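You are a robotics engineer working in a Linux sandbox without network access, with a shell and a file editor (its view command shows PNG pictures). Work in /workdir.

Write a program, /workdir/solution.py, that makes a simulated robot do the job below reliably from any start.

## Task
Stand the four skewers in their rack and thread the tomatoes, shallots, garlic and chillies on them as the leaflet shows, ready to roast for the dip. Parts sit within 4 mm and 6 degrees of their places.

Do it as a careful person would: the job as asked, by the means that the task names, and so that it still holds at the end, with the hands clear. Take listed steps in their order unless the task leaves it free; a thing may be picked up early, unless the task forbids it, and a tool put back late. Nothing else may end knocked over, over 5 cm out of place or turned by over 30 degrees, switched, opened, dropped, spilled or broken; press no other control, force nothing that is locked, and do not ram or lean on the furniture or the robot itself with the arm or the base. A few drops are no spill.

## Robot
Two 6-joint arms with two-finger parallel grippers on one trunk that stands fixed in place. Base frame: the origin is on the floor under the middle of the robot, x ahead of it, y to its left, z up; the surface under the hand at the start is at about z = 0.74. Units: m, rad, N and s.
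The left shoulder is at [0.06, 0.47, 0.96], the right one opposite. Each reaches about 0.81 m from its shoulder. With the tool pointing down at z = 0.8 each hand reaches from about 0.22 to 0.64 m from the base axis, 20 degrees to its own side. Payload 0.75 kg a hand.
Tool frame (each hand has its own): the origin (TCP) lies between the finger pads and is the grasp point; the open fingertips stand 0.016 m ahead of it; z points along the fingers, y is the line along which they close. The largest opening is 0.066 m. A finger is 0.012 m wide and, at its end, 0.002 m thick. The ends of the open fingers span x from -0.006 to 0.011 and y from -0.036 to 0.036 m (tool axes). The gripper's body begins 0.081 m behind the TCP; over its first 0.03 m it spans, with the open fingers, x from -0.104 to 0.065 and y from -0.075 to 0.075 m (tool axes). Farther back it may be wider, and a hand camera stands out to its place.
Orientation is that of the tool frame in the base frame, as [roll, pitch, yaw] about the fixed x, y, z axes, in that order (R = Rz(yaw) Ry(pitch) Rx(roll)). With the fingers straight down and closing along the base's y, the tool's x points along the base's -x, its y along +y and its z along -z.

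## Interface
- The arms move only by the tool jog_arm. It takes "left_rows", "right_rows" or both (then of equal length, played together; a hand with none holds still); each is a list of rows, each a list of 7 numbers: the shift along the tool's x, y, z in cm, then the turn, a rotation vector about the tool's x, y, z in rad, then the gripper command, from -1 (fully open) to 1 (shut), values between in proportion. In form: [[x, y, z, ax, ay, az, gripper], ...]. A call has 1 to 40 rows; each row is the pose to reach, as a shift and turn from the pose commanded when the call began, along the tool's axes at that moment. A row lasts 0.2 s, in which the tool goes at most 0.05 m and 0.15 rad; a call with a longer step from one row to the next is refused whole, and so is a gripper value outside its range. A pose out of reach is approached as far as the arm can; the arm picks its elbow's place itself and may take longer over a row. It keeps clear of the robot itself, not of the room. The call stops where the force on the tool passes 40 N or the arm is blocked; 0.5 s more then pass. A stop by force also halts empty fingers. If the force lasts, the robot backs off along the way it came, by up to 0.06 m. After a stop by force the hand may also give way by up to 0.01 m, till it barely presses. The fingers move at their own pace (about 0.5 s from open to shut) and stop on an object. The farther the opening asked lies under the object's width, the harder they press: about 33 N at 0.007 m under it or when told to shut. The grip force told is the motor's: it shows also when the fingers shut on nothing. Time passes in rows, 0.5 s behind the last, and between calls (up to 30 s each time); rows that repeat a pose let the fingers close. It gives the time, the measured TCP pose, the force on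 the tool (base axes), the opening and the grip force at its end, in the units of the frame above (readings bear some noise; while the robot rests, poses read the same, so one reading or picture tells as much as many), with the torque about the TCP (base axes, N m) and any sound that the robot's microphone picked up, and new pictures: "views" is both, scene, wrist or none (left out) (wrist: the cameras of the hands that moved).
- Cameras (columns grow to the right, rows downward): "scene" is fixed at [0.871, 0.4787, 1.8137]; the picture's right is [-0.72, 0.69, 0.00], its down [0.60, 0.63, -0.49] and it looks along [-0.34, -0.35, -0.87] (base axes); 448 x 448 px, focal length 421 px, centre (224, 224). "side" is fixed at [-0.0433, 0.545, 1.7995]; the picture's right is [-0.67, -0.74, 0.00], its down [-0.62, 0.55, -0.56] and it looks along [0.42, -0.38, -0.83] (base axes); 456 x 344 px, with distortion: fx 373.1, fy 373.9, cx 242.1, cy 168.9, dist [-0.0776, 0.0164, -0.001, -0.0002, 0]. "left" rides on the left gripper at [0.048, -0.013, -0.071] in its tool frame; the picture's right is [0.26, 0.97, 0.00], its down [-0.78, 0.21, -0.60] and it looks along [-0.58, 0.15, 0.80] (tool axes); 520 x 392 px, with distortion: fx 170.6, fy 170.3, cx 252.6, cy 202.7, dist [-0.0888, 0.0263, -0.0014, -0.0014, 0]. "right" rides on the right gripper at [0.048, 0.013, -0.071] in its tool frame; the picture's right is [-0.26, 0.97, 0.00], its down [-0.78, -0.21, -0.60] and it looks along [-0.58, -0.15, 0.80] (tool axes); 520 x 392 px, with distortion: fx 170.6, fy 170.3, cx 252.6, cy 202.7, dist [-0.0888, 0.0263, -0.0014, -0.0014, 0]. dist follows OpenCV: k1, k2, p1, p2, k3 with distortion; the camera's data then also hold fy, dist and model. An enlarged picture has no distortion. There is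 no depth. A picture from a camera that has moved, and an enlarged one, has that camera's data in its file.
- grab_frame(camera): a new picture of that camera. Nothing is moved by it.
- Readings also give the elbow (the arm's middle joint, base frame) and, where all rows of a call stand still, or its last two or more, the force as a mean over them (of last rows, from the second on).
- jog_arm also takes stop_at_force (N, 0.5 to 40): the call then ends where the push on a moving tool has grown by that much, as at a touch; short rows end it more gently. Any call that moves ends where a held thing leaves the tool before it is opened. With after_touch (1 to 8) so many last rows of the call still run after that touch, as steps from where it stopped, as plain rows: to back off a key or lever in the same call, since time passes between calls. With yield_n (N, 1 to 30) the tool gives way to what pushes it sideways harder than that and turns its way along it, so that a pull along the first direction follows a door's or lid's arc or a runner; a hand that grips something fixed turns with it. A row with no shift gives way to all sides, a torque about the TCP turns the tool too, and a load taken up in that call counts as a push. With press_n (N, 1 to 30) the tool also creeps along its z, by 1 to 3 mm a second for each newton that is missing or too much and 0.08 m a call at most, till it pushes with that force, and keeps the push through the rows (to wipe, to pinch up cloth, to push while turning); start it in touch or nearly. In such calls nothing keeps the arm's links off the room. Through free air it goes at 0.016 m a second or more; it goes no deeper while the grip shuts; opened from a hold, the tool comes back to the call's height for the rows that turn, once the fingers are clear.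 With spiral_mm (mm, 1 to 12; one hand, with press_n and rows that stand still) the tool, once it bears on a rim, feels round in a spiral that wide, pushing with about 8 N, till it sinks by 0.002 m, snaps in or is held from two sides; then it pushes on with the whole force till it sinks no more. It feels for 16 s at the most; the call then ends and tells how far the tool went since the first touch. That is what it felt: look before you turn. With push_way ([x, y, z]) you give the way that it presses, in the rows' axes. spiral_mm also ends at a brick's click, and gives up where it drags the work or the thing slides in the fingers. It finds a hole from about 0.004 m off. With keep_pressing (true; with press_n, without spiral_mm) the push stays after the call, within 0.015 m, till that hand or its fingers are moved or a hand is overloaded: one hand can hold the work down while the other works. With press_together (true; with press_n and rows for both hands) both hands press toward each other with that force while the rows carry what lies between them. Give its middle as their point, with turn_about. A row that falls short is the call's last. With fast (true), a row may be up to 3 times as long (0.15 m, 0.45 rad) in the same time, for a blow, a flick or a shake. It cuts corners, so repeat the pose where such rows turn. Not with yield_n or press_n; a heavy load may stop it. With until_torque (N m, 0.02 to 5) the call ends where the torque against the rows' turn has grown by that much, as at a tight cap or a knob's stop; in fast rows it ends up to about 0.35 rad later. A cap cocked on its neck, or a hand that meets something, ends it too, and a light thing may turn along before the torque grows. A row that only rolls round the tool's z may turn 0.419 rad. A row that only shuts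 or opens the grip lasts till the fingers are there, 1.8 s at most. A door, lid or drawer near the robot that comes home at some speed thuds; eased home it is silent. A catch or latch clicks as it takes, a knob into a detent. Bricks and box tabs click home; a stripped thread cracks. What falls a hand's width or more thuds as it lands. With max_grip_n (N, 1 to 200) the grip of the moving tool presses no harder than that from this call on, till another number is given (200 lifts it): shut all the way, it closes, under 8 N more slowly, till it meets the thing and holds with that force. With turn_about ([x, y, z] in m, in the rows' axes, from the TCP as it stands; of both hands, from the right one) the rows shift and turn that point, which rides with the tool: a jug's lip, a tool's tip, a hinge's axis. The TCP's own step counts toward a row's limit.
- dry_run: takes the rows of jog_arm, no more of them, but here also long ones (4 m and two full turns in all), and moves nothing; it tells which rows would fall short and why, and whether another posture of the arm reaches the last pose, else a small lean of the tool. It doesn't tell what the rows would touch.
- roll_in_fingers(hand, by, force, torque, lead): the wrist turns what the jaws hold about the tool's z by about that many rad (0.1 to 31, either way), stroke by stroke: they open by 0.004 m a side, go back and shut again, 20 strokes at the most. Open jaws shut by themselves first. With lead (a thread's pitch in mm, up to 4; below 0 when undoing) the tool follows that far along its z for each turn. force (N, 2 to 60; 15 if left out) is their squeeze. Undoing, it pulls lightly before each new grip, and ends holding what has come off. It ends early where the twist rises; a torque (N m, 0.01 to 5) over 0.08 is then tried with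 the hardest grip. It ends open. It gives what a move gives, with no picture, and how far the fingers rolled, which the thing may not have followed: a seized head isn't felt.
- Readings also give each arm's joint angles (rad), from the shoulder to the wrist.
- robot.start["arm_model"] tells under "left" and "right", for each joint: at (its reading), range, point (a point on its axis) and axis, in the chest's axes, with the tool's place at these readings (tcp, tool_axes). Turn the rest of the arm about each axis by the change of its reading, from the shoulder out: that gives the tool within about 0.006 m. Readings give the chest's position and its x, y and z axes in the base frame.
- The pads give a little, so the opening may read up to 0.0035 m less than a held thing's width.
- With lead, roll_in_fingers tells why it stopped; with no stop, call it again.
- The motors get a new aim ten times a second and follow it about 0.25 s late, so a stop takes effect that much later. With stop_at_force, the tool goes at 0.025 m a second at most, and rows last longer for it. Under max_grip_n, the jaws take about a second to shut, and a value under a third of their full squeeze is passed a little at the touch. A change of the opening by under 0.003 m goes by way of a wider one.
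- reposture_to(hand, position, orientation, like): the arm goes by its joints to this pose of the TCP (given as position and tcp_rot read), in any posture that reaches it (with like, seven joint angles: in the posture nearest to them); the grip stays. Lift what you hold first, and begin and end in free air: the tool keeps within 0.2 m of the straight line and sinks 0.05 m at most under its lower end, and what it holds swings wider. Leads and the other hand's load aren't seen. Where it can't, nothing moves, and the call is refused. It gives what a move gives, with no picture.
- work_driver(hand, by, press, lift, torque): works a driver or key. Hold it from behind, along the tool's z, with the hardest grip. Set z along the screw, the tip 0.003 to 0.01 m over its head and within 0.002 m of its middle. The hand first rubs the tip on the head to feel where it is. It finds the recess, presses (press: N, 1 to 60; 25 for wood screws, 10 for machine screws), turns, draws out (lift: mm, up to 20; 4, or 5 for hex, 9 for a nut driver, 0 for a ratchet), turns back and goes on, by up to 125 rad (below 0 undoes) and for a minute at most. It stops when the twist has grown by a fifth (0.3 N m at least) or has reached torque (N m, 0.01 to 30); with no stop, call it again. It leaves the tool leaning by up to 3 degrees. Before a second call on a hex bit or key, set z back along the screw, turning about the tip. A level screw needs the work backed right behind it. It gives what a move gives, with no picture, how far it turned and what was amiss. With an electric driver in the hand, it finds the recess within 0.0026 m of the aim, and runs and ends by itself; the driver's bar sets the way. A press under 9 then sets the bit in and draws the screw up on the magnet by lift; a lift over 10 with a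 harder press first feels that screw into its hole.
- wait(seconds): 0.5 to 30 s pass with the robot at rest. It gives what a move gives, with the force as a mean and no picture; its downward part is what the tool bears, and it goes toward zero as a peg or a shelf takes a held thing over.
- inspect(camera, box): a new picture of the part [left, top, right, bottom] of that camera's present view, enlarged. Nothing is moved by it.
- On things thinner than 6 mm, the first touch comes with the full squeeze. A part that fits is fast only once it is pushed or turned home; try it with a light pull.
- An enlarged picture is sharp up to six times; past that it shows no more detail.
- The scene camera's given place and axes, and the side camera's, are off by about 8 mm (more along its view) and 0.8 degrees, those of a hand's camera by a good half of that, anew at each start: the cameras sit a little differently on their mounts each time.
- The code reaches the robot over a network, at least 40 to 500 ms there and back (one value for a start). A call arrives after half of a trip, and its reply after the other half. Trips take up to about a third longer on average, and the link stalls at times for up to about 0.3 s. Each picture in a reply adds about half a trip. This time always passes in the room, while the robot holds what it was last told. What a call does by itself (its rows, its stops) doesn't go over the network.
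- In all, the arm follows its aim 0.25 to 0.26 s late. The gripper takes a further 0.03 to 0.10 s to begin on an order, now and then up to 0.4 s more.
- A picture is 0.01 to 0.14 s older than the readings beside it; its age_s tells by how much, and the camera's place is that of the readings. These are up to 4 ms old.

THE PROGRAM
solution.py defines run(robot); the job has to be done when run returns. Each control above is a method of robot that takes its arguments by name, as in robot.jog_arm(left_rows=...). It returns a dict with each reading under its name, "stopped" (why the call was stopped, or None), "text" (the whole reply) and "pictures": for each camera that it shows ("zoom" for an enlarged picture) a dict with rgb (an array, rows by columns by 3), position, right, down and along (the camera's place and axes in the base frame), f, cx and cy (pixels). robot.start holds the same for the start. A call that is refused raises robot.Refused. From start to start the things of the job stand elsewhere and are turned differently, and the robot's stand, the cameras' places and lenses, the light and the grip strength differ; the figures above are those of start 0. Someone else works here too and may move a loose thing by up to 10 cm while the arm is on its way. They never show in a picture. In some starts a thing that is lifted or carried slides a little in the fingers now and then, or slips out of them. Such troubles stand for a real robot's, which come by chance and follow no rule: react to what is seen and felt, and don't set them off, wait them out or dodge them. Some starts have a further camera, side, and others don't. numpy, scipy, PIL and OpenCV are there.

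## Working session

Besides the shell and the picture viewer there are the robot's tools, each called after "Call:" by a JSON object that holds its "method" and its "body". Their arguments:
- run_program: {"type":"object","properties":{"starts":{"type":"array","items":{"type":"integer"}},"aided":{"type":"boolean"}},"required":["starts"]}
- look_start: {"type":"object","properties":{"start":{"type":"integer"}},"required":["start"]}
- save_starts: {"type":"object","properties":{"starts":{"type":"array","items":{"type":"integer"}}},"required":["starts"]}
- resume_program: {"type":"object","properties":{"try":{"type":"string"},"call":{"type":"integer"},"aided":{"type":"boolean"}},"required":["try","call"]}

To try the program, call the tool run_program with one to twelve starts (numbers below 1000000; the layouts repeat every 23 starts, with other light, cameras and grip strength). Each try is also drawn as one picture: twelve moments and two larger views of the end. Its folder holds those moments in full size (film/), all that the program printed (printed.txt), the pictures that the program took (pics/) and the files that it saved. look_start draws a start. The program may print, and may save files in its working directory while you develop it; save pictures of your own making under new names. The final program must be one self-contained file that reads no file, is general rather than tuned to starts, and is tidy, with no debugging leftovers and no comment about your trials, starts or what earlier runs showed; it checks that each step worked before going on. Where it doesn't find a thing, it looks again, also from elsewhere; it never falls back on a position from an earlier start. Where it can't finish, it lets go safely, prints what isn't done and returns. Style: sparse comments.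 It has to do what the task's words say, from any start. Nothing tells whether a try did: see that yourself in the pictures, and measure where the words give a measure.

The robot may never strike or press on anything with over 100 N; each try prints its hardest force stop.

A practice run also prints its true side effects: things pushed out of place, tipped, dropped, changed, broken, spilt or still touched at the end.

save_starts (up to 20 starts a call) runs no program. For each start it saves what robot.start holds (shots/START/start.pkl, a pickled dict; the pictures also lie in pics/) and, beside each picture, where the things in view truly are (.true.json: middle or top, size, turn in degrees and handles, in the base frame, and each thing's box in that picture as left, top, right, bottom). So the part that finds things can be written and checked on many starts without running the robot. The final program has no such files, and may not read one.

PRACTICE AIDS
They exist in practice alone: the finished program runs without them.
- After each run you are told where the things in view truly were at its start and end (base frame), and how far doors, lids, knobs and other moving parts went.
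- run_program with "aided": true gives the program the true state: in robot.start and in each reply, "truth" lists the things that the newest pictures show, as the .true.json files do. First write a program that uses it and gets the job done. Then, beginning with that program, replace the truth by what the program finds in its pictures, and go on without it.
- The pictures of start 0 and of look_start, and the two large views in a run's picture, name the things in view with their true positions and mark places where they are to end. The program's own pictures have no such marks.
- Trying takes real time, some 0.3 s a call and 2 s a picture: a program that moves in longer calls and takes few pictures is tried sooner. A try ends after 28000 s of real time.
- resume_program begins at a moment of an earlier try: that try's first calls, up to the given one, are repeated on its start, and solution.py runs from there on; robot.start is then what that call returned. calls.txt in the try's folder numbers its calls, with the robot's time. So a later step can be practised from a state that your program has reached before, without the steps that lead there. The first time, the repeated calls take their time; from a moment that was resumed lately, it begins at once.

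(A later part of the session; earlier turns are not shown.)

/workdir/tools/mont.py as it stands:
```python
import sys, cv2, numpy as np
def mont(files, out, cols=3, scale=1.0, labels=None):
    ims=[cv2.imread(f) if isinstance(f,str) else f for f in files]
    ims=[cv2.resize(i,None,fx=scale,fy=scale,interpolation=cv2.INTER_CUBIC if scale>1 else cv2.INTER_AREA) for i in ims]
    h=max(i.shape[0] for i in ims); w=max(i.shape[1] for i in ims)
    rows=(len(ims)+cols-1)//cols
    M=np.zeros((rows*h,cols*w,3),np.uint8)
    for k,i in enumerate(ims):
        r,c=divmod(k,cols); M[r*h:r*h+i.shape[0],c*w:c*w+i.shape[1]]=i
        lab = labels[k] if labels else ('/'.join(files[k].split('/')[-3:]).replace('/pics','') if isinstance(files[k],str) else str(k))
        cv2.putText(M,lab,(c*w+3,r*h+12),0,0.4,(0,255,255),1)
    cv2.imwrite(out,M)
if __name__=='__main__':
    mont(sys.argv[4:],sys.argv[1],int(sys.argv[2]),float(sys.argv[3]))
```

View /workdir/tmp/a.png

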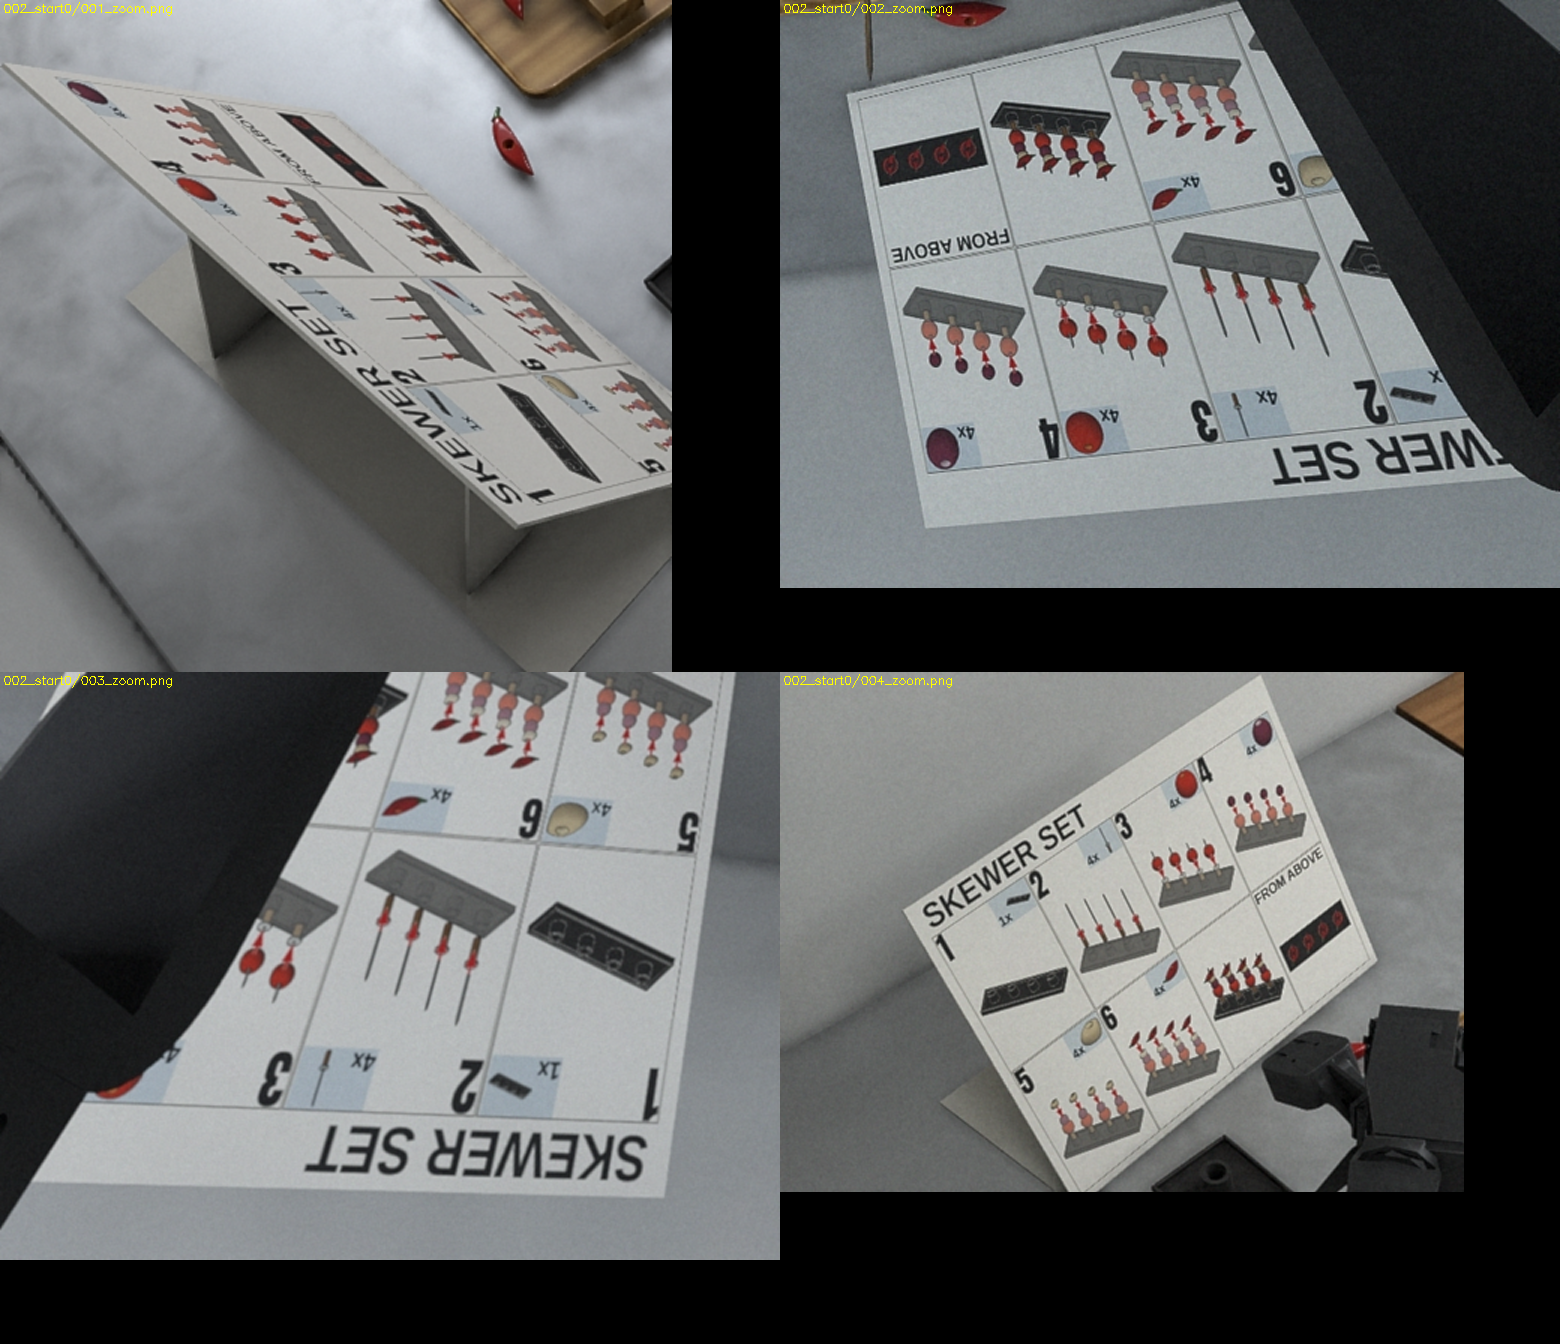

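View /workdir/tmp/b.png

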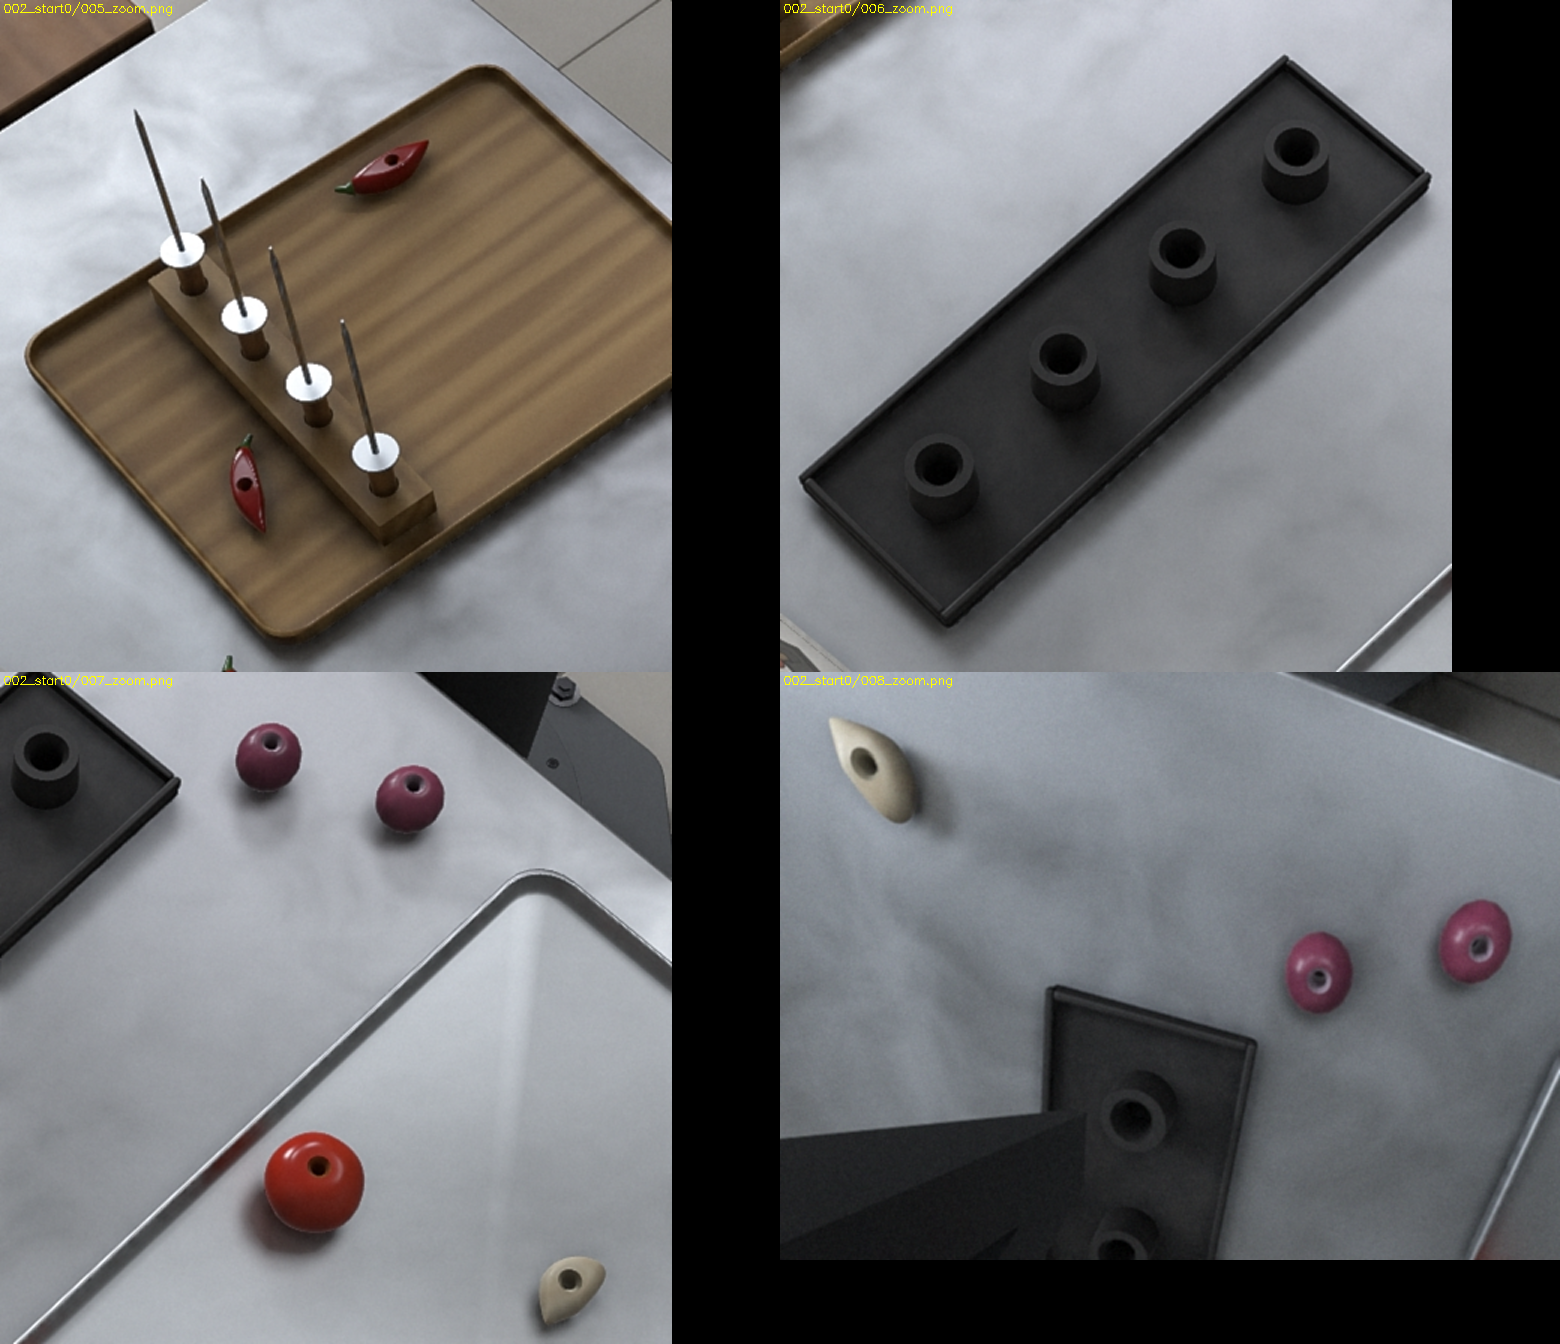

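View /workdir/tmp/c.png

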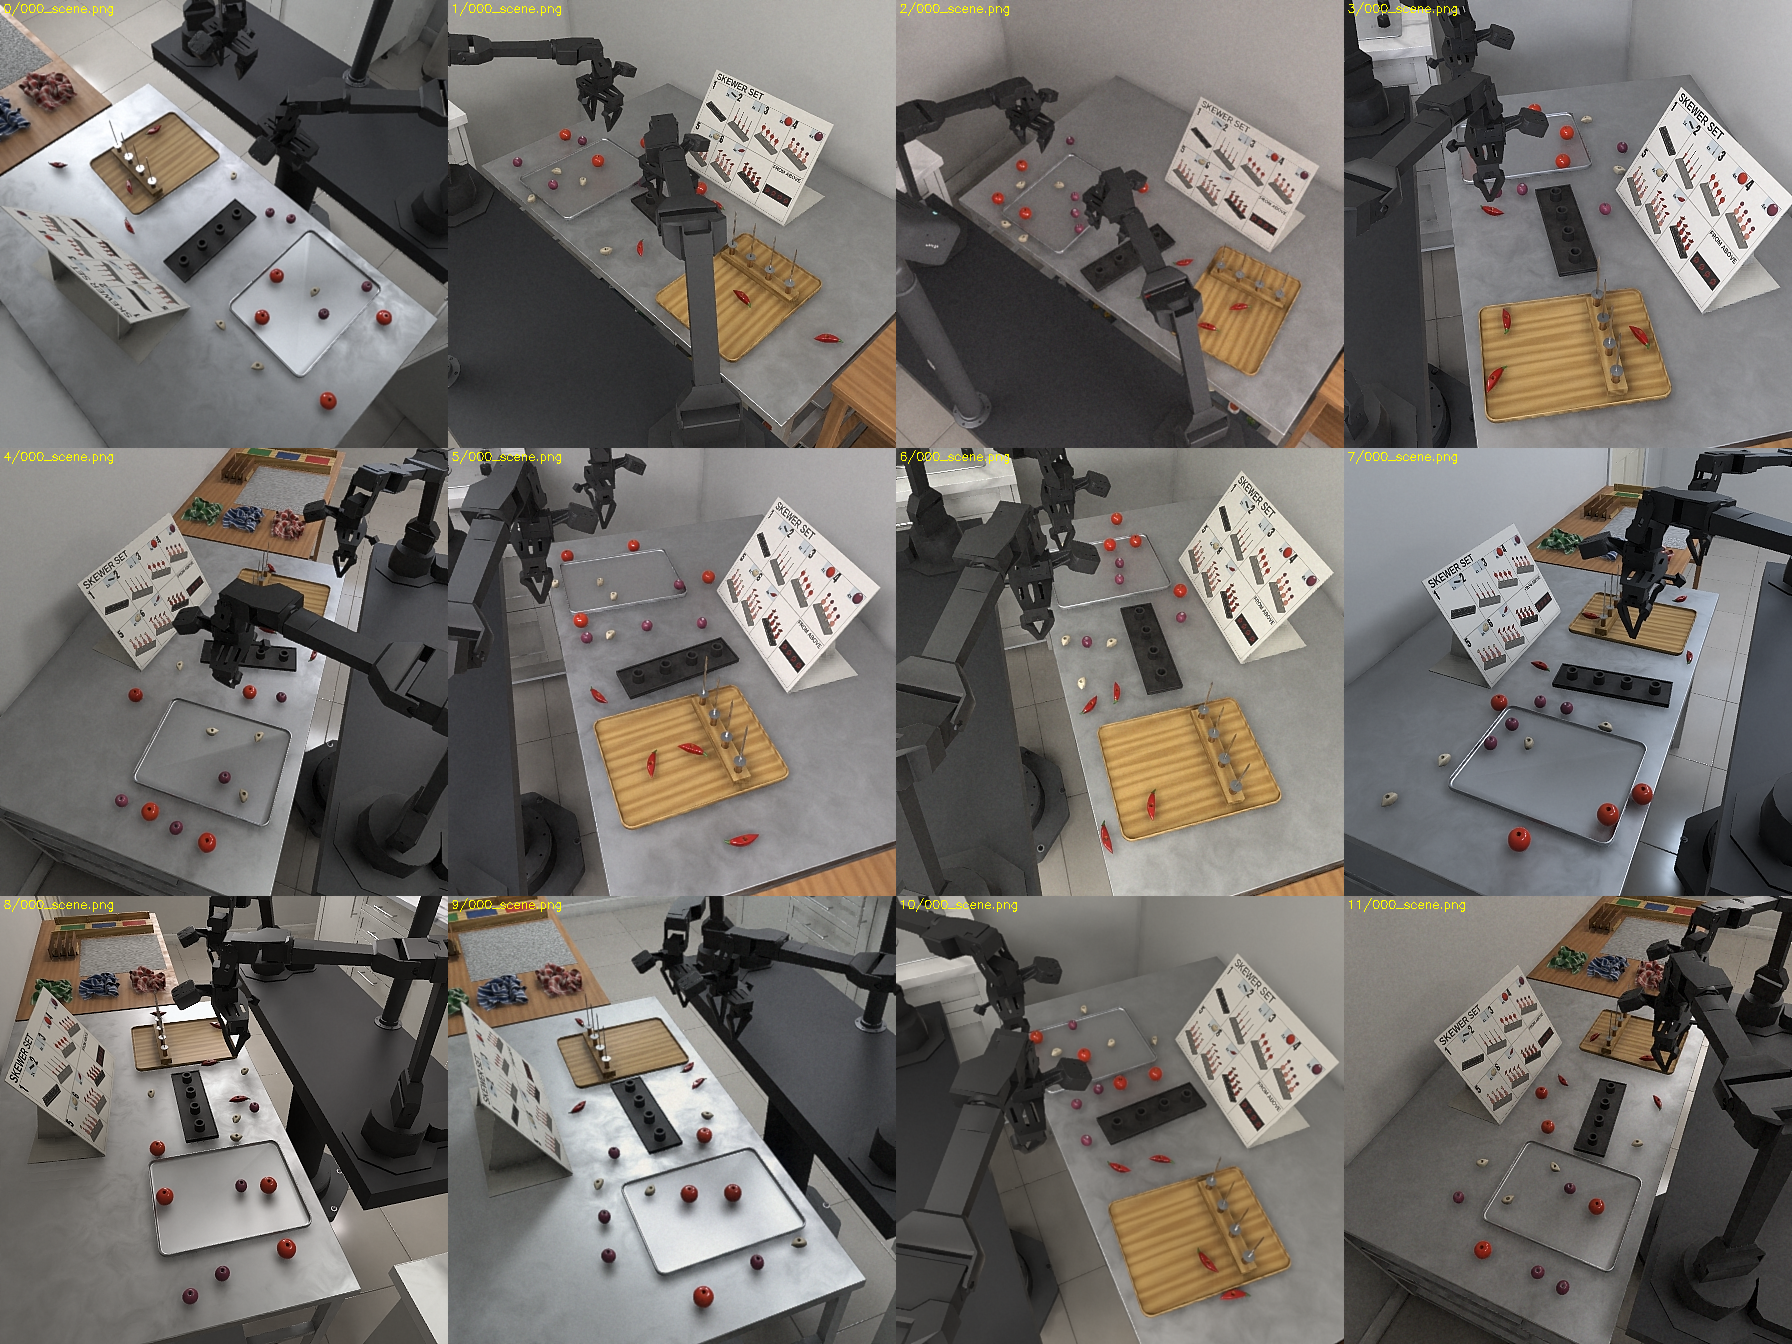

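```bash
cd /workdir; cat > tmp/stat.py << 'EOF'
import json,glob,pickle,numpy as np
for s in range(20):
    T={}
    for f in glob.glob(f'shots/{s}/pics/*.true.json'):
        for t in json.load(open(f))['things']:
            T[(t['name'],tuple(t['centre']))]=t
    st=pickle.load(open(f'shots/{s}/start.pkl','rb'))
    print('start',s,list(st['pictures']), 'scene',st['pictures']['scene']['position'],st['pictures']['scene']['f'],st['pictures']['scene']['rgb'].shape, 'chest',st['chest position'],st['arm_model']['left']['point'][1], st['left_position'], st['right_position'])
    names={}
    for (n,c),t in T.items(): names.setdefault(n,[]).append(t)
    for n,l in sorted(names.items()):
        print('   ',n,l[0]['size'],' '.join('(%.2f %.2f %.3f %d)'%(*t['centre'][:2],t['foot_top_z'][0],t['yaw']) for t in l))
EOF
python3 tmp/stat.py
```

```text
start 0 ['scene', 'right', 'left', 'side'] scene [0.871  0.4787 1.8137] 420.8 (448, 448, 3) chest [-0.0, 0.0, 0.96] [0.06, 0.47, 0.0] [0.3293, 0.1304, 1.0039] [0.2652, -0.1173, 1.0829]
    garlic clove [0.034, 0.02, 0.017] (0.32 -0.04 0.740 -136) (0.67 0.27 0.740 -86) (0.68 0.40 0.740 -43)
    shallot [0.031, 0.028, 0.027] (0.32 0.47 0.745 -168) (0.34 0.13 0.740 10) (0.46 0.43 0.745 179) (0.31 0.18 0.740 -10)
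    skewer [0.024, 0.024, 0.162] (0.53 -0.17 0.745 -93) (0.53 -0.23 0.745 -93) (0.52 -0.29 0.745 -93) (0.52 -0.35 0.745 -93)
    skewer rack [0.29, 0.09, 0.032] (0.52 0.07 0.740 1)
    small tomato [0.04, 0.04, 0.033] (0.36 0.55 0.740 93) (0.61 0.57 0.740 -161) (0.58 0.33 0.745 130) (0.47 0.28 0.745 -63)
start 1 ['scene', 'right', 'left', 'side'] scene [-0.2923 -0.758   1.77  ] 561.9 (448, 448, 3) chest [0.0001, 0.0003, 0.9601] [0.06, 0.47, 0.0] [0.4435, 0.3038, 0.9981] [0.3477, -0.065, 0.9921]
    garlic clove [0.034, 0.02, 0.017] (0.27 0.44 0.740 35) (0.40 0.49 0.745 120) (0.29 0.12 0.740 -23)
    shallot [0.031, 0.028, 0.027] (0.55 0.28 0.740 21) (0.33 0.62 0.740 -176) (0.55 0.58 0.740 -33) (0.35 0.44 0.745 -75)
    skewer [0.024, 0.024, 0.162] (0.52 -0.12 0.745 -90) (0.52 -0.18 0.745 -90) (0.52 -0.24 0.745 -90) (0.52 -0.30 0.745 -90)
    skewer rack [0.29, 0.09, 0.032] (0.50 0.09 0.740 -97)
    small tomato [0.04, 0.04, 0.033] (0.52 0.44 0.745 -94) (0.53 0.64 0.740 142) (0.66 0.13 0.740 173) (0.70 0.42 0.740 124)
start 2 ['scene', 'right', 'left', 'side'] scene [-0.3856 -0.6182  2.2399] 605.8 (448, 448, 3) chest [0.0001, 0.0001, 0.96] [0.06, 0.47, 0.0] [0.4152, 0.3787, 0.9989] [0.2886, -0.0259, 1.0485]
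    garlic clove [0.034, 0.02, 0.017] (0.27 0.32 0.740 -17) (0.27 0.40 0.740 -72) (0.49 0.38 0.745 132)
    shallot [0.031, 0.028, 0.027] (0.40 0.21 0.745 -8) (0.43 0.26 0.745 81) (0.66 0.49 0.740 152) (0.48 0.30 0.745 -144)
    skewer [0.024, 0.024, 0.162] (0.53 -0.22 0.745 -83) (0.54 -0.28 0.745 -83) (0.55 -0.34 0.745 -83) (0.56 -0.40 0.745 -83)
    skewer rack [0.29, 0.09, 0.032] (0.42 0.03 0.740 166)
    small tomato [0.04, 0.04, 0.033] (0.32 0.49 0.740 49) (0.47 0.53 0.740 -79) (0.65 0.16 0.740 -69) (0.33 0.38 0.745 148)
start 3 ['scene', 'right', 'left', 'side'] scene [ 0.2952 -0.9954  1.7443] 615.4 (448, 448, 3) chest [0.0001, -0.0, 0.9598] [0.06, 0.47, 0.0] [0.3195, 0.1536, 1.0594] [0.3346, -0.116, 1.0283]
    garlic clove [0.034, 0.02, 0.017] (0.33 0.42 0.745 147) (0.66 0.46 0.740 177) (0.42 0.56 0.740 82)
    shallot [0.031, 0.028, 0.027] (0.43 0.18 0.740 -94) (0.36 0.18 0.740 5) (0.72 0.30 0.740 121) (0.61 0.07 0.740 122)
    skewer [0.024, 0.024, 0.162] (0.52 -0.22 0.745 -93) (0.52 -0.28 0.745 -93) (0.51 -0.34 0.745 -93) (0.51 -0.40 0.745 -93)
    skewer rack [0.29, 0.09, 0.032] (0.51 0.03 0.740 -90)
    small tomato [0.04, 0.04, 0.033] (0.59 0.39 0.745 -38) (0.34 0.34 0.745 33) (0.55 0.26 0.745 116) (0.52 0.52 0.736 45)
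start 4 ['scene', 'right', 'left', 'side'] scene [0.2956 0.7825 1.598 ] 375.4 (448, 448, 3) chest [0.0, 0.0, 0.9599] [0.06, 0.47, 0.0] [0.4331, 0.3151, 1.024] [0.2845, -0.0574, 1.0713]
    garlic clove [0.034, 0.02, 0.017] (0.66 0.13 0.740 101) (0.36 0.45 0.745 -61) (0.37 0.29 0.745 73)
    shallot [0.031, 0.028, 0.027] (0.41 0.42 0.745 48) (0.48 0.56 0.740 -126) (0.34 0.15 0.740 155) (0.62 0.55 0.740 -9)
    skewer [0.024, 0.024, 0.162] (0.53 -0.18 0.745 -90) (0.53 -0.24 0.745 -90) (0.53 -0.30 0.745 -90) (0.53 -0.36 0.745 -90)
    skewer rack [0.29, 0.09, 0.032] (0.47 0.02 0.740 -168)
    small tomato [0.04, 0.04, 0.033] (0.40 0.57 0.740 19) (0.55 0.55 0.740 158) (0.43 0.16 0.740 144) (0.73 0.28 0.740 124)
start 5 ['scene', 'right', 'left', 'side'] scene [ 0.3173 -0.7132  1.5286] 454.4 (448, 448, 3) chest [-0.0, -0.0001, 0.9601] [0.06, 0.47, 0.0] [0.4584, 0.3449, 0.9876] [0.2902, -0.0023, 1.0518]
    garlic clove [0.034, 0.02, 0.017] (0.47 0.34 0.745 78) (0.42 0.18 0.740 -140) (0.44 0.41 0.745 78)
    shallot [0.031, 0.028, 0.027] (0.52 0.18 0.740 -162) (0.36 0.18 0.740 171) (0.67 0.15 0.740 -114) (0.66 0.33 0.745 -3)
    skewer [0.024, 0.024, 0.162] (0.57 -0.12 0.745 -87) (0.58 -0.18 0.745 -87) (0.58 -0.24 0.745 -87) (0.58 -0.30 0.745 -87)
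    skewer rack [0.29, 0.09, 0.032] (0.56 0.02 0.740 9)
    small tomato [0.04, 0.04, 0.033] (0.36 0.25 0.740 -7) (0.58 0.58 0.740 70) (0.76 0.35 0.740 -88) (0.37 0.57 0.740 -114)
start 6 ['scene', 'right', 'left', 'side'] scene [ 0.2782 -0.605   1.6128] 419.6 (448, 448, 3) chest [0.0002, 0.0, 0.96] [0.06, 0.47, 0.0] [0.3663, 0.2023, 1.0102] [0.2793, -0.0784, 1.0609]
    garlic clove [0.034, 0.02, 0.017] (0.34 -0.02 0.740 -114) (0.45 0.08 0.740 -158) (0.33 0.12 0.740 -132)
    shallot [0.031, 0.028, 0.027] (0.55 0.37 0.745 -88) (0.66 0.12 0.740 27) (0.39 0.10 0.740 69) (0.53 0.30 0.745 96)
    skewer [0.024, 0.024, 0.162] (0.59 -0.20 0.745 -91) (0.59 -0.26 0.745 -91) (0.58 -0.32 0.745 -91) (0.58 -0.38 0.745 -91)
    skewer rack [0.29, 0.09, 0.032] (0.54 0.05 0.740 -92)
    small tomato [0.04, 0.04, 0.033] (0.54 0.46 0.745 153) (0.60 0.59 0.740 1) (0.63 0.45 0.745 -132) (0.69 0.21 0.740 -34)
start 7 ['scene', 'right', 'left', 'side'] scene [0.2392 0.9694 1.4532] 450.7 (448, 448, 3) chest [-0.0, -0.0001, 0.96] [0.06, 0.47, 0.0] [0.3844, 0.3129, 1.0558] [0.3434, -0.0867, 1.0246]
    garlic clove [0.034, 0.02, 0.017] (0.44 0.27 0.740 2) (0.76 0.62 0.740 75) (0.57 0.39 0.745 -62)
    shallot [0.031, 0.028, 0.027] (0.63 0.35 0.745 4) (0.65 0.42 0.745 88) (0.54 0.25 0.740 -132) (0.61 0.26 0.740 -92)
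    skewer [0.024, 0.024, 0.162] (0.58 -0.11 0.745 -90) (0.58 -0.17 0.745 -90) (0.58 -0.23 0.745 -90) (0.58 -0.29 0.745 -90)
    skewer rack [0.29, 0.09, 0.032] (0.47 0.12 0.740 -173)
    small tomato [0.04, 0.04, 0.033] (0.49 0.60 0.740 -3) (0.36 0.50 0.745 26) (0.32 0.42 0.740 165) (0.70 0.30 0.738 -129)
start 8 ['scene', 'right', 'left', 'side'] scene [0.5863 0.9861 1.5134] 391.9 (448, 448, 3) chest [0.0, 0.0001, 0.96] [0.06, 0.47, 0.0] [0.4113, 0.3024, 1.0463] [0.351, -0.0473, 1.0283]
    garlic clove [0.034, 0.02, 0.017] (0.39 0.31 0.740 171) (0.29 0.04 0.740 42) (0.59 0.08 0.740 76)
    shallot [0.031, 0.028, 0.027] (0.58 0.69 0.740 -174) (0.42 0.47 0.745 -102) (0.51 0.66 0.740 -159) (0.31 0.21 0.740 104)
    skewer [0.024, 0.024, 0.162] (0.53 -0.08 0.745 -90) (0.53 -0.14 0.745 -90) (0.53 -0.20 0.745 -90) (0.53 -0.26 0.745 -90)
    skewer rack [0.29, 0.09, 0.032] (0.48 0.15 0.740 -90)
    small tomato [0.04, 0.04, 0.033] (0.37 0.64 0.740 -39) (0.60 0.31 0.740 149) (0.36 0.48 0.745 161) (0.60 0.46 0.745 -18)
start 9 ['scene', 'right', 'left', 'side'] scene [0.8264 1.0942 1.7319] 574.0 (448, 448, 3) chest [0.0, -0.0, 0.9601] [0.06, 0.47, 0.0] [0.3247, 0.1408, 1.0369] [0.3342, -0.1164, 0.9808]
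    garlic clove [0.034, 0.02, 0.017] (0.57 0.29 0.745 -141) (0.34 0.10 0.740 147) (0.33 0.53 0.740 -15)
    shallot [0.031, 0.028, 0.027] (0.43 0.54 0.740 -92) (0.70 0.42 0.740 -33) (0.68 0.32 0.740 88) (0.61 0.14 0.740 -54)
    skewer [0.024, 0.024, 0.162] (0.53 -0.18 0.745 -90) (0.53 -0.24 0.745 -90) (0.53 -0.30 0.745 -90) (0.53 -0.36 0.745 -90)
    skewer rack [0.29, 0.09, 0.032] (0.49 0.02 0.740 -88)
    small tomato [0.04, 0.04, 0.033] (0.56 0.57 0.740 88) (0.38 0.17 0.740 95) (0.40 0.37 0.745 41) (0.49 0.33 0.745 -171)
start 10 ['scene', 'right', 'left', 'side'] scene [ 0.249  -0.552   1.6609] 429.4 (448, 448, 3) chest [-0.0, 0.0, 0.9599] [0.06, 0.47, 0.0] [0.3226, 0.1474, 1.0625] [0.2701, -0.1056, 1.0612]
    garlic clove [0.034, 0.02, 0.017] (0.61 0.32 0.745 52) (0.73 0.28 0.740 -118) (0.59 0.50 0.740 -108)
    shallot [0.031, 0.028, 0.027] (0.42 0.02 0.740 123) (0.43 0.14 0.740 -4) (0.51 0.17 0.740 -169) (0.53 0.43 0.745 79)
    skewer [0.024, 0.024, 0.162] (0.63 -0.22 0.745 -95) (0.63 -0.28 0.745 -95) (0.62 -0.34 0.745 -95) (0.61 -0.40 0.745 -95)
    skewer rack [0.29, 0.09, 0.032] (0.61 0.04 0.740 -177)
    small tomato [0.04, 0.04, 0.033] (0.51 0.30 0.745 -59) (0.41 0.42 0.745 -67) (0.68 0.15 0.740 -139) (0.57 0.16 0.740 -66)
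start 11 ['scene', 'right', 'left', 'side'] scene [0.2134 0.7651 1.5914] 369.3 (448, 448, 3) chest [-0.0, -0.0, 0.9599] [0.06, 0.47, 0.0] [0.2649, 0.1179, 1.0666] [0.2745, -0.0947, 1.061]
    garlic clove [0.034, 0.02, 0.017] (0.47 0.30 0.745 156) (0.53 0.43 0.745 -130) (0.29 0.13 0.740 31)
    shallot [0.031, 0.028, 0.027] (0.39 0.56 0.740 -148) (0.40 0.34 0.745 4) (0.33 0.57 0.740 -111) (0.65 0.47 0.740 -57)
    skewer [0.024, 0.024, 0.162] (0.50 -0.22 0.745 -91) (0.50 -0.28 0.745 -91) (0.49 -0.34 0.745 -91) (0.49 -0.40 0.745 -91)
    skewer rack [0.29, 0.09, 0.032] (0.41 0.07 0.740 -85)
    small tomato [0.04, 0.04, 0.033] (0.53 0.56 0.740 -37) (0.54 0.18 0.740 127) (0.32 0.37 0.745 24) (0.62 0.07 0.740 80)
start 12 ['scene', 'right', 'left', 'side'] scene [0.3445 0.9114 1.4267] 426.9 (448, 448, 3) chest [0.0, 0.0001, 0.9598] [0.06, 0.47, 0.0] [0.3479, 0.2329, 1.0563] [0.3315, -0.1236, 1.02]
    garlic clove [0.034, 0.02, 0.017] (0.41 0.18 0.740 -39) (0.69 0.20 0.740 15) (0.35 0.15 0.740 136)
    shallot [0.031, 0.028, 0.027] (0.32 0.51 0.740 -63) (0.38 0.05 0.740 -162) (0.70 0.53 0.740 73) (0.52 0.28 0.745 -20)
    skewer [0.024, 0.024, 0.162] (0.57 -0.21 0.745 -84) (0.58 -0.27 0.745 -84) (0.59 -0.33 0.745 -84) (0.59 -0.39 0.745 -84)
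    skewer rack [0.29, 0.09, 0.032] (0.53 0.05 0.740 -91)
    small tomato [0.04, 0.04, 0.033] (0.42 0.44 0.745 -115) (0.66 0.14 0.740 82) (0.45 0.27 0.745 21) (0.45 0.36 0.745 -145)
start 13 ['scene', 'right', 'left', 'side'] scene [0.201  0.818  1.4478] 425.2 (448, 448, 3) chest [-0.0, 0.0001, 0.9598] [0.06, 0.47, 0.0] [0.4039, 0.2866, 1.0565] [0.3493, -0.0563, 0.9727]
    garlic clove [0.034, 0.02, 0.017] (0.39 0.04 0.740 30) (0.62 0.20 0.745 -173) (0.63 -0.05 0.740 -108)
    shallot [0.031, 0.028, 0.027] (0.65 0.04 0.740 141) (0.32 0.42 0.740 -57) (0.47 0.52 0.740 147) (0.46 0.42 0.745 -104)
    skewer [0.024, 0.024, 0.162] (0.56 -0.24 0.745 -92) (0.56 -0.30 0.745 -92) (0.56 -0.36 0.745 -92) (0.56 -0.42 0.745 -92)
    skewer rack [0.29, 0.09, 0.032] (0.53 0.00 0.740 -90)
    small tomato [0.04, 0.04, 0.033] (0.43 0.16 0.740 170) (0.61 0.52 0.740 77) (0.40 -0.02 0.740 70) (0.74 0.30 0.740 -43)
start 14 ['scene', 'right', 'left', 'side'] scene [-0.4767  0.9807  2.0751] 615.4 (448, 448, 3) chest [-0.0001, -0.0, 0.96] [0.06, 0.47, 0.0] [0.3933, 0.1403, 0.9515] [0.3672, -0.2698, 1.0329]
    garlic clove [0.034, 0.02, 0.017] (0.36 0.12 0.740 175) (0.49 0.51 0.740 140) (0.48 0.17 0.740 -5)
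    shallot [0.031, 0.028, 0.027] (0.56 0.50 0.740 91) (0.35 0.30 0.745 95) (0.63 0.03 0.740 80) (0.56 0.00 0.740 149)
    skewer [0.024, 0.024, 0.162] (0.52 -0.25 0.745 -89) (0.52 -0.31 0.745 -89) (0.52 -0.37 0.745 -89) (0.53 -0.43 0.745 -89)
    skewer rack [0.29, 0.09, 0.032] (0.46 -0.00 0.740 -89)
    small tomato [0.04, 0.04, 0.033] (0.38 0.54 0.740 -26) (0.73 0.36 0.740 -137) (0.34 0.38 0.745 3) (0.41 0.21 0.745 23)
start 15 ['scene', 'right', 'left', 'side'] scene [ 0.142  -0.7601  2.0063] 614.4 (448, 448, 3) chest [0.0, 0.0, 0.96] [0.06, 0.47, 0.0] [0.3116, 0.169, 1.0733] [0.3744, -0.1862, 0.9861]
    garlic clove [0.034, 0.02, 0.017] (0.54 0.52 0.740 86) (0.29 0.03 0.740 114) (0.30 0.23 0.745 74)
    shallot [0.031, 0.028, 0.027] (0.38 0.22 0.745 -64) (0.56 0.29 0.745 -58) (0.68 0.18 0.740 -150) (0.51 0.31 0.745 28)
    skewer [0.024, 0.024, 0.162] (0.55 -0.24 0.745 -92) (0.54 -0.30 0.745 -92) (0.54 -0.36 0.745 -92) (0.54 -0.42 0.745 -92)
    skewer rack [0.29, 0.09, 0.032] (0.48 -0.01 0.740 -104)
    small tomato [0.04, 0.04, 0.033] (0.35 0.07 0.740 2) (0.60 0.36 0.745 -3) (0.58 0.42 0.745 -109) (0.33 0.50 0.740 -126)
start 16 ['scene', 'right', 'left', 'side'] scene [0.093  0.6621 1.686 ] 440.9 (448, 448, 3) chest [-0.0, -0.0, 0.9598] [0.06, 0.47, 0.0] [0.4018, 0.2878, 1.0733] [0.3444, -0.0808, 1.0062]
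    garlic clove [0.034, 0.02, 0.017] (0.30 0.06 0.740 -88) (0.29 0.27 0.740 16) (0.58 0.36 0.745 4)
    shallot [0.031, 0.028, 0.027] (0.38 0.29 0.740 27) (0.52 0.58 0.745 59) (0.62 0.08 0.740 174) (0.61 0.15 0.740 -136)
    skewer [0.024, 0.024, 0.162] (0.52 -0.10 0.745 -80) (0.53 -0.16 0.745 -80) (0.54 -0.22 0.745 -80) (0.55 -0.28 0.745 -80)
    skewer rack [0.29, 0.09, 0.032] (0.49 0.14 0.740 -95)
    small tomato [0.04, 0.04, 0.033] (0.33 0.45 0.745 114) (0.51 0.64 0.740 84) (0.66 0.46 0.740 -145) (0.60 0.28 0.740 175)
start 17 ['scene', 'right', 'left', 'side'] scene [ 0.2143 -0.684   1.9607] 549.2 (448, 448, 3) chest [0.0001, -0.0001, 0.9601] [0.06, 0.47, 0.0] [0.348, 0.2321, 1.0596] [0.3468, -0.0708, 0.9846]
    garlic clove [0.034, 0.02, 0.017] (0.54 0.13 0.740 14) (0.66 0.32 0.740 -87) (0.40 0.51 0.745 88)
    shallot [0.031, 0.028, 0.027] (0.41 0.41 0.745 -12) (0.69 0.52 0.740 20) (0.47 0.26 0.740 173) (0.51 0.18 0.740 -25)
    skewer [0.024, 0.024, 0.162] (0.52 -0.15 0.745 -93) (0.51 -0.21 0.745 -93) (0.51 -0.27 0.745 -93) (0.51 -0.33 0.745 -93)
    skewer rack [0.29, 0.09, 0.032] (0.44 0.01 0.740 3)
    small tomato [0.04, 0.04, 0.033] (0.77 0.51 0.740 -130) (0.36 0.60 0.740 -132) (0.58 0.34 0.745 33) (0.58 0.26 0.740 -101)
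start 18 ['scene', 'right', 'left', 'side'] scene [-0.0936 -0.4533  2.077 ] 502.8 (448, 448, 3) chest [-0.0, -0.0001, 0.9597] [0.06, 0.47, 0.0] [0.4593, 0.383, 1.0323] [0.2821, -0.0654, 1.0534]
    garlic clove [0.034, 0.02, 0.017] (0.29 0.25 0.740 175) (0.63 0.30 0.740 -146) (0.65 0.38 0.740 -52)
    shallot [0.031, 0.028, 0.027] (0.49 0.46 0.745 -105) (0.29 0.67 0.740 -120) (0.37 0.22 0.740 -103) (0.43 0.52 0.745 25)
    skewer [0.024, 0.024, 0.162] (0.52 -0.06 0.745 -89) (0.52 -0.12 0.745 -89) (0.52 -0.18 0.745 -89) (0.52 -0.24 0.745 -89)
    skewer rack [0.29, 0.09, 0.032] (0.50 0.15 0.740 92)
    small tomato [0.04, 0.04, 0.033] (0.43 0.43 0.745 45) (0.36 0.31 0.740 -158) (0.45 0.68 0.740 -64) (0.60 0.49 0.745 13)
start 19 ['scene', 'right', 'left', 'side'] scene [ 0.3693 -1.0315  1.7358] 615.4 (448, 448, 3) chest [-0.0001, -0.0001, 0.96] [0.06, 0.47, 0.0] [0.341, 0.0968, 1.044] [0.3588, -0.2153, 1.0347]
    garlic clove [0.034, 0.02, 0.017] (0.57 0.30 0.745 -140) (0.32 0.04 0.740 -80) (0.73 0.23 0.740 -84)
    shallot [0.031, 0.028, 0.027] (0.47 0.54 0.740 65) (0.32 0.14 0.740 -155) (0.40 0.54 0.740 -38) (0.61 0.09 0.740 38)
    skewer [0.024, 0.024, 0.162] (0.53 -0.26 0.745 -88) (0.54 -0.32 0.745 -88) (0.54 -0.38 0.745 -88) (0.54 -0.44 0.745 -88)
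    skewer rack [0.29, 0.09, 0.032] (0.47 -0.02 0.740 -96)
    small tomato [0.04, 0.04, 0.033] (0.51 0.47 0.740 148) (0.33 0.38 0.745 94) (0.49 0.30 0.745 -132) (0.59 0.21 0.744 -132)
```

```bash
cd /workdir; cat > solution.py << 'EOF'
import numpy as np, pickle
def run(robot):
    s = robot.start
    for cam, box in [('scene',[315,170,390,245]),('scene',[290,140,365,215]),('scene',[270,105,345,180]),('scene',[320,75,395,150]),('scene',[360,105,435,180]),('scene',[295,55,370,130])]:
        r = robot.inspect(camera=cam, box=box)
EOF
```

```text
(no output)
```

Call:
{"method": "run_program", "body": {"starts": [5], "aided": true}}

```text
start 5: the program ran to its end; ended at 0 s after 6 calls; force stops 0; side effects: none; picture: runs/003_start5/film.png
truly, at the start (base frame, m): skewer rack middle [0.561, 0.021, 0.756], turned 9.0 degrees; skewer middle [0.572, -0.119, 0.826], turned -87.0 degrees; skewer middle [0.576, -0.179, 0.826], turned -87.0 degrees; skewer middle [0.579, -0.239, 0.826], turned -87.0 degrees; skewer middle [0.582, -0.298, 0.826], turned -87.0 degrees; small tomato middle [0.361, 0.248, 0.756], turned -7.0 degrees; small tomato middle [0.583, 0.581, 0.756], turned 70.0 degrees; small tomato middle [0.756, 0.346, 0.756], turned -88.0 degrees; small tomato middle [0.369, 0.575, 0.756], turned -114.0 degrees; shallot middle [0.524, 0.183, 0.753], turned -162.0 degrees; shallot middle [0.364, 0.179, 0.753], turned 171.0 degrees; shallot middle [0.667, 0.153, 0.753], turned -114.0 degrees; shallot middle [0.659, 0.331, 0.758], turned -3.0 degrees; garlic clove middle [0.468, 0.335, 0.753], turned 78.0 degrees; garlic clove middle [0.424, 0.179, 0.748], turned -140.0 degrees; garlic clove middle [0.444, 0.414, 0.753], turned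 78.0 degrees
truly, at the end (base frame, m): skewer rack middle [0.561, 0.021, 0.756], turned 9.0 degrees; skewer middle [0.572, -0.119, 0.826], turned -87.0 degrees; skewer middle [0.576, -0.179, 0.826], turned -87.0 degrees; skewer middle [0.579, -0.239, 0.826], turned -87.0 degrees; skewer middle [0.582, -0.298, 0.826], turned -87.0 degrees; small tomato middle [0.361, 0.248, 0.756], turned -7.0 degrees; small tomato middle [0.583, 0.581, 0.756], turned 70.0 degrees; small tomato middle [0.756, 0.346, 0.756], turned -88.0 degrees; small tomato middle [0.369, 0.575, 0.756], turned -114.0 degrees; shallot middle [0.524, 0.183, 0.753], turned -162.0 degrees; shallot middle [0.364, 0.179, 0.753], turned 171.0 degrees; shallot middle [0.667, 0.153, 0.753], turned -114.0 degrees; shallot middle [0.659, 0.331, 0.758], turned -3.0 degrees; garlic clove middle [0.468, 0.335, 0.753], turned 78.0 degrees; garlic clove middle [0.424, 0.179, 0.748], turned -140.0 degrees; garlic clove middle [0.444, 0.414, 0.753], turned 78.0 degrees
```

```bash
cd /workdir; python3 tools/mont.py tmp/a.png 3 1.4 runs/003_start5/pics/00[1-6]_zoom.png
```

```text
(no output)
```

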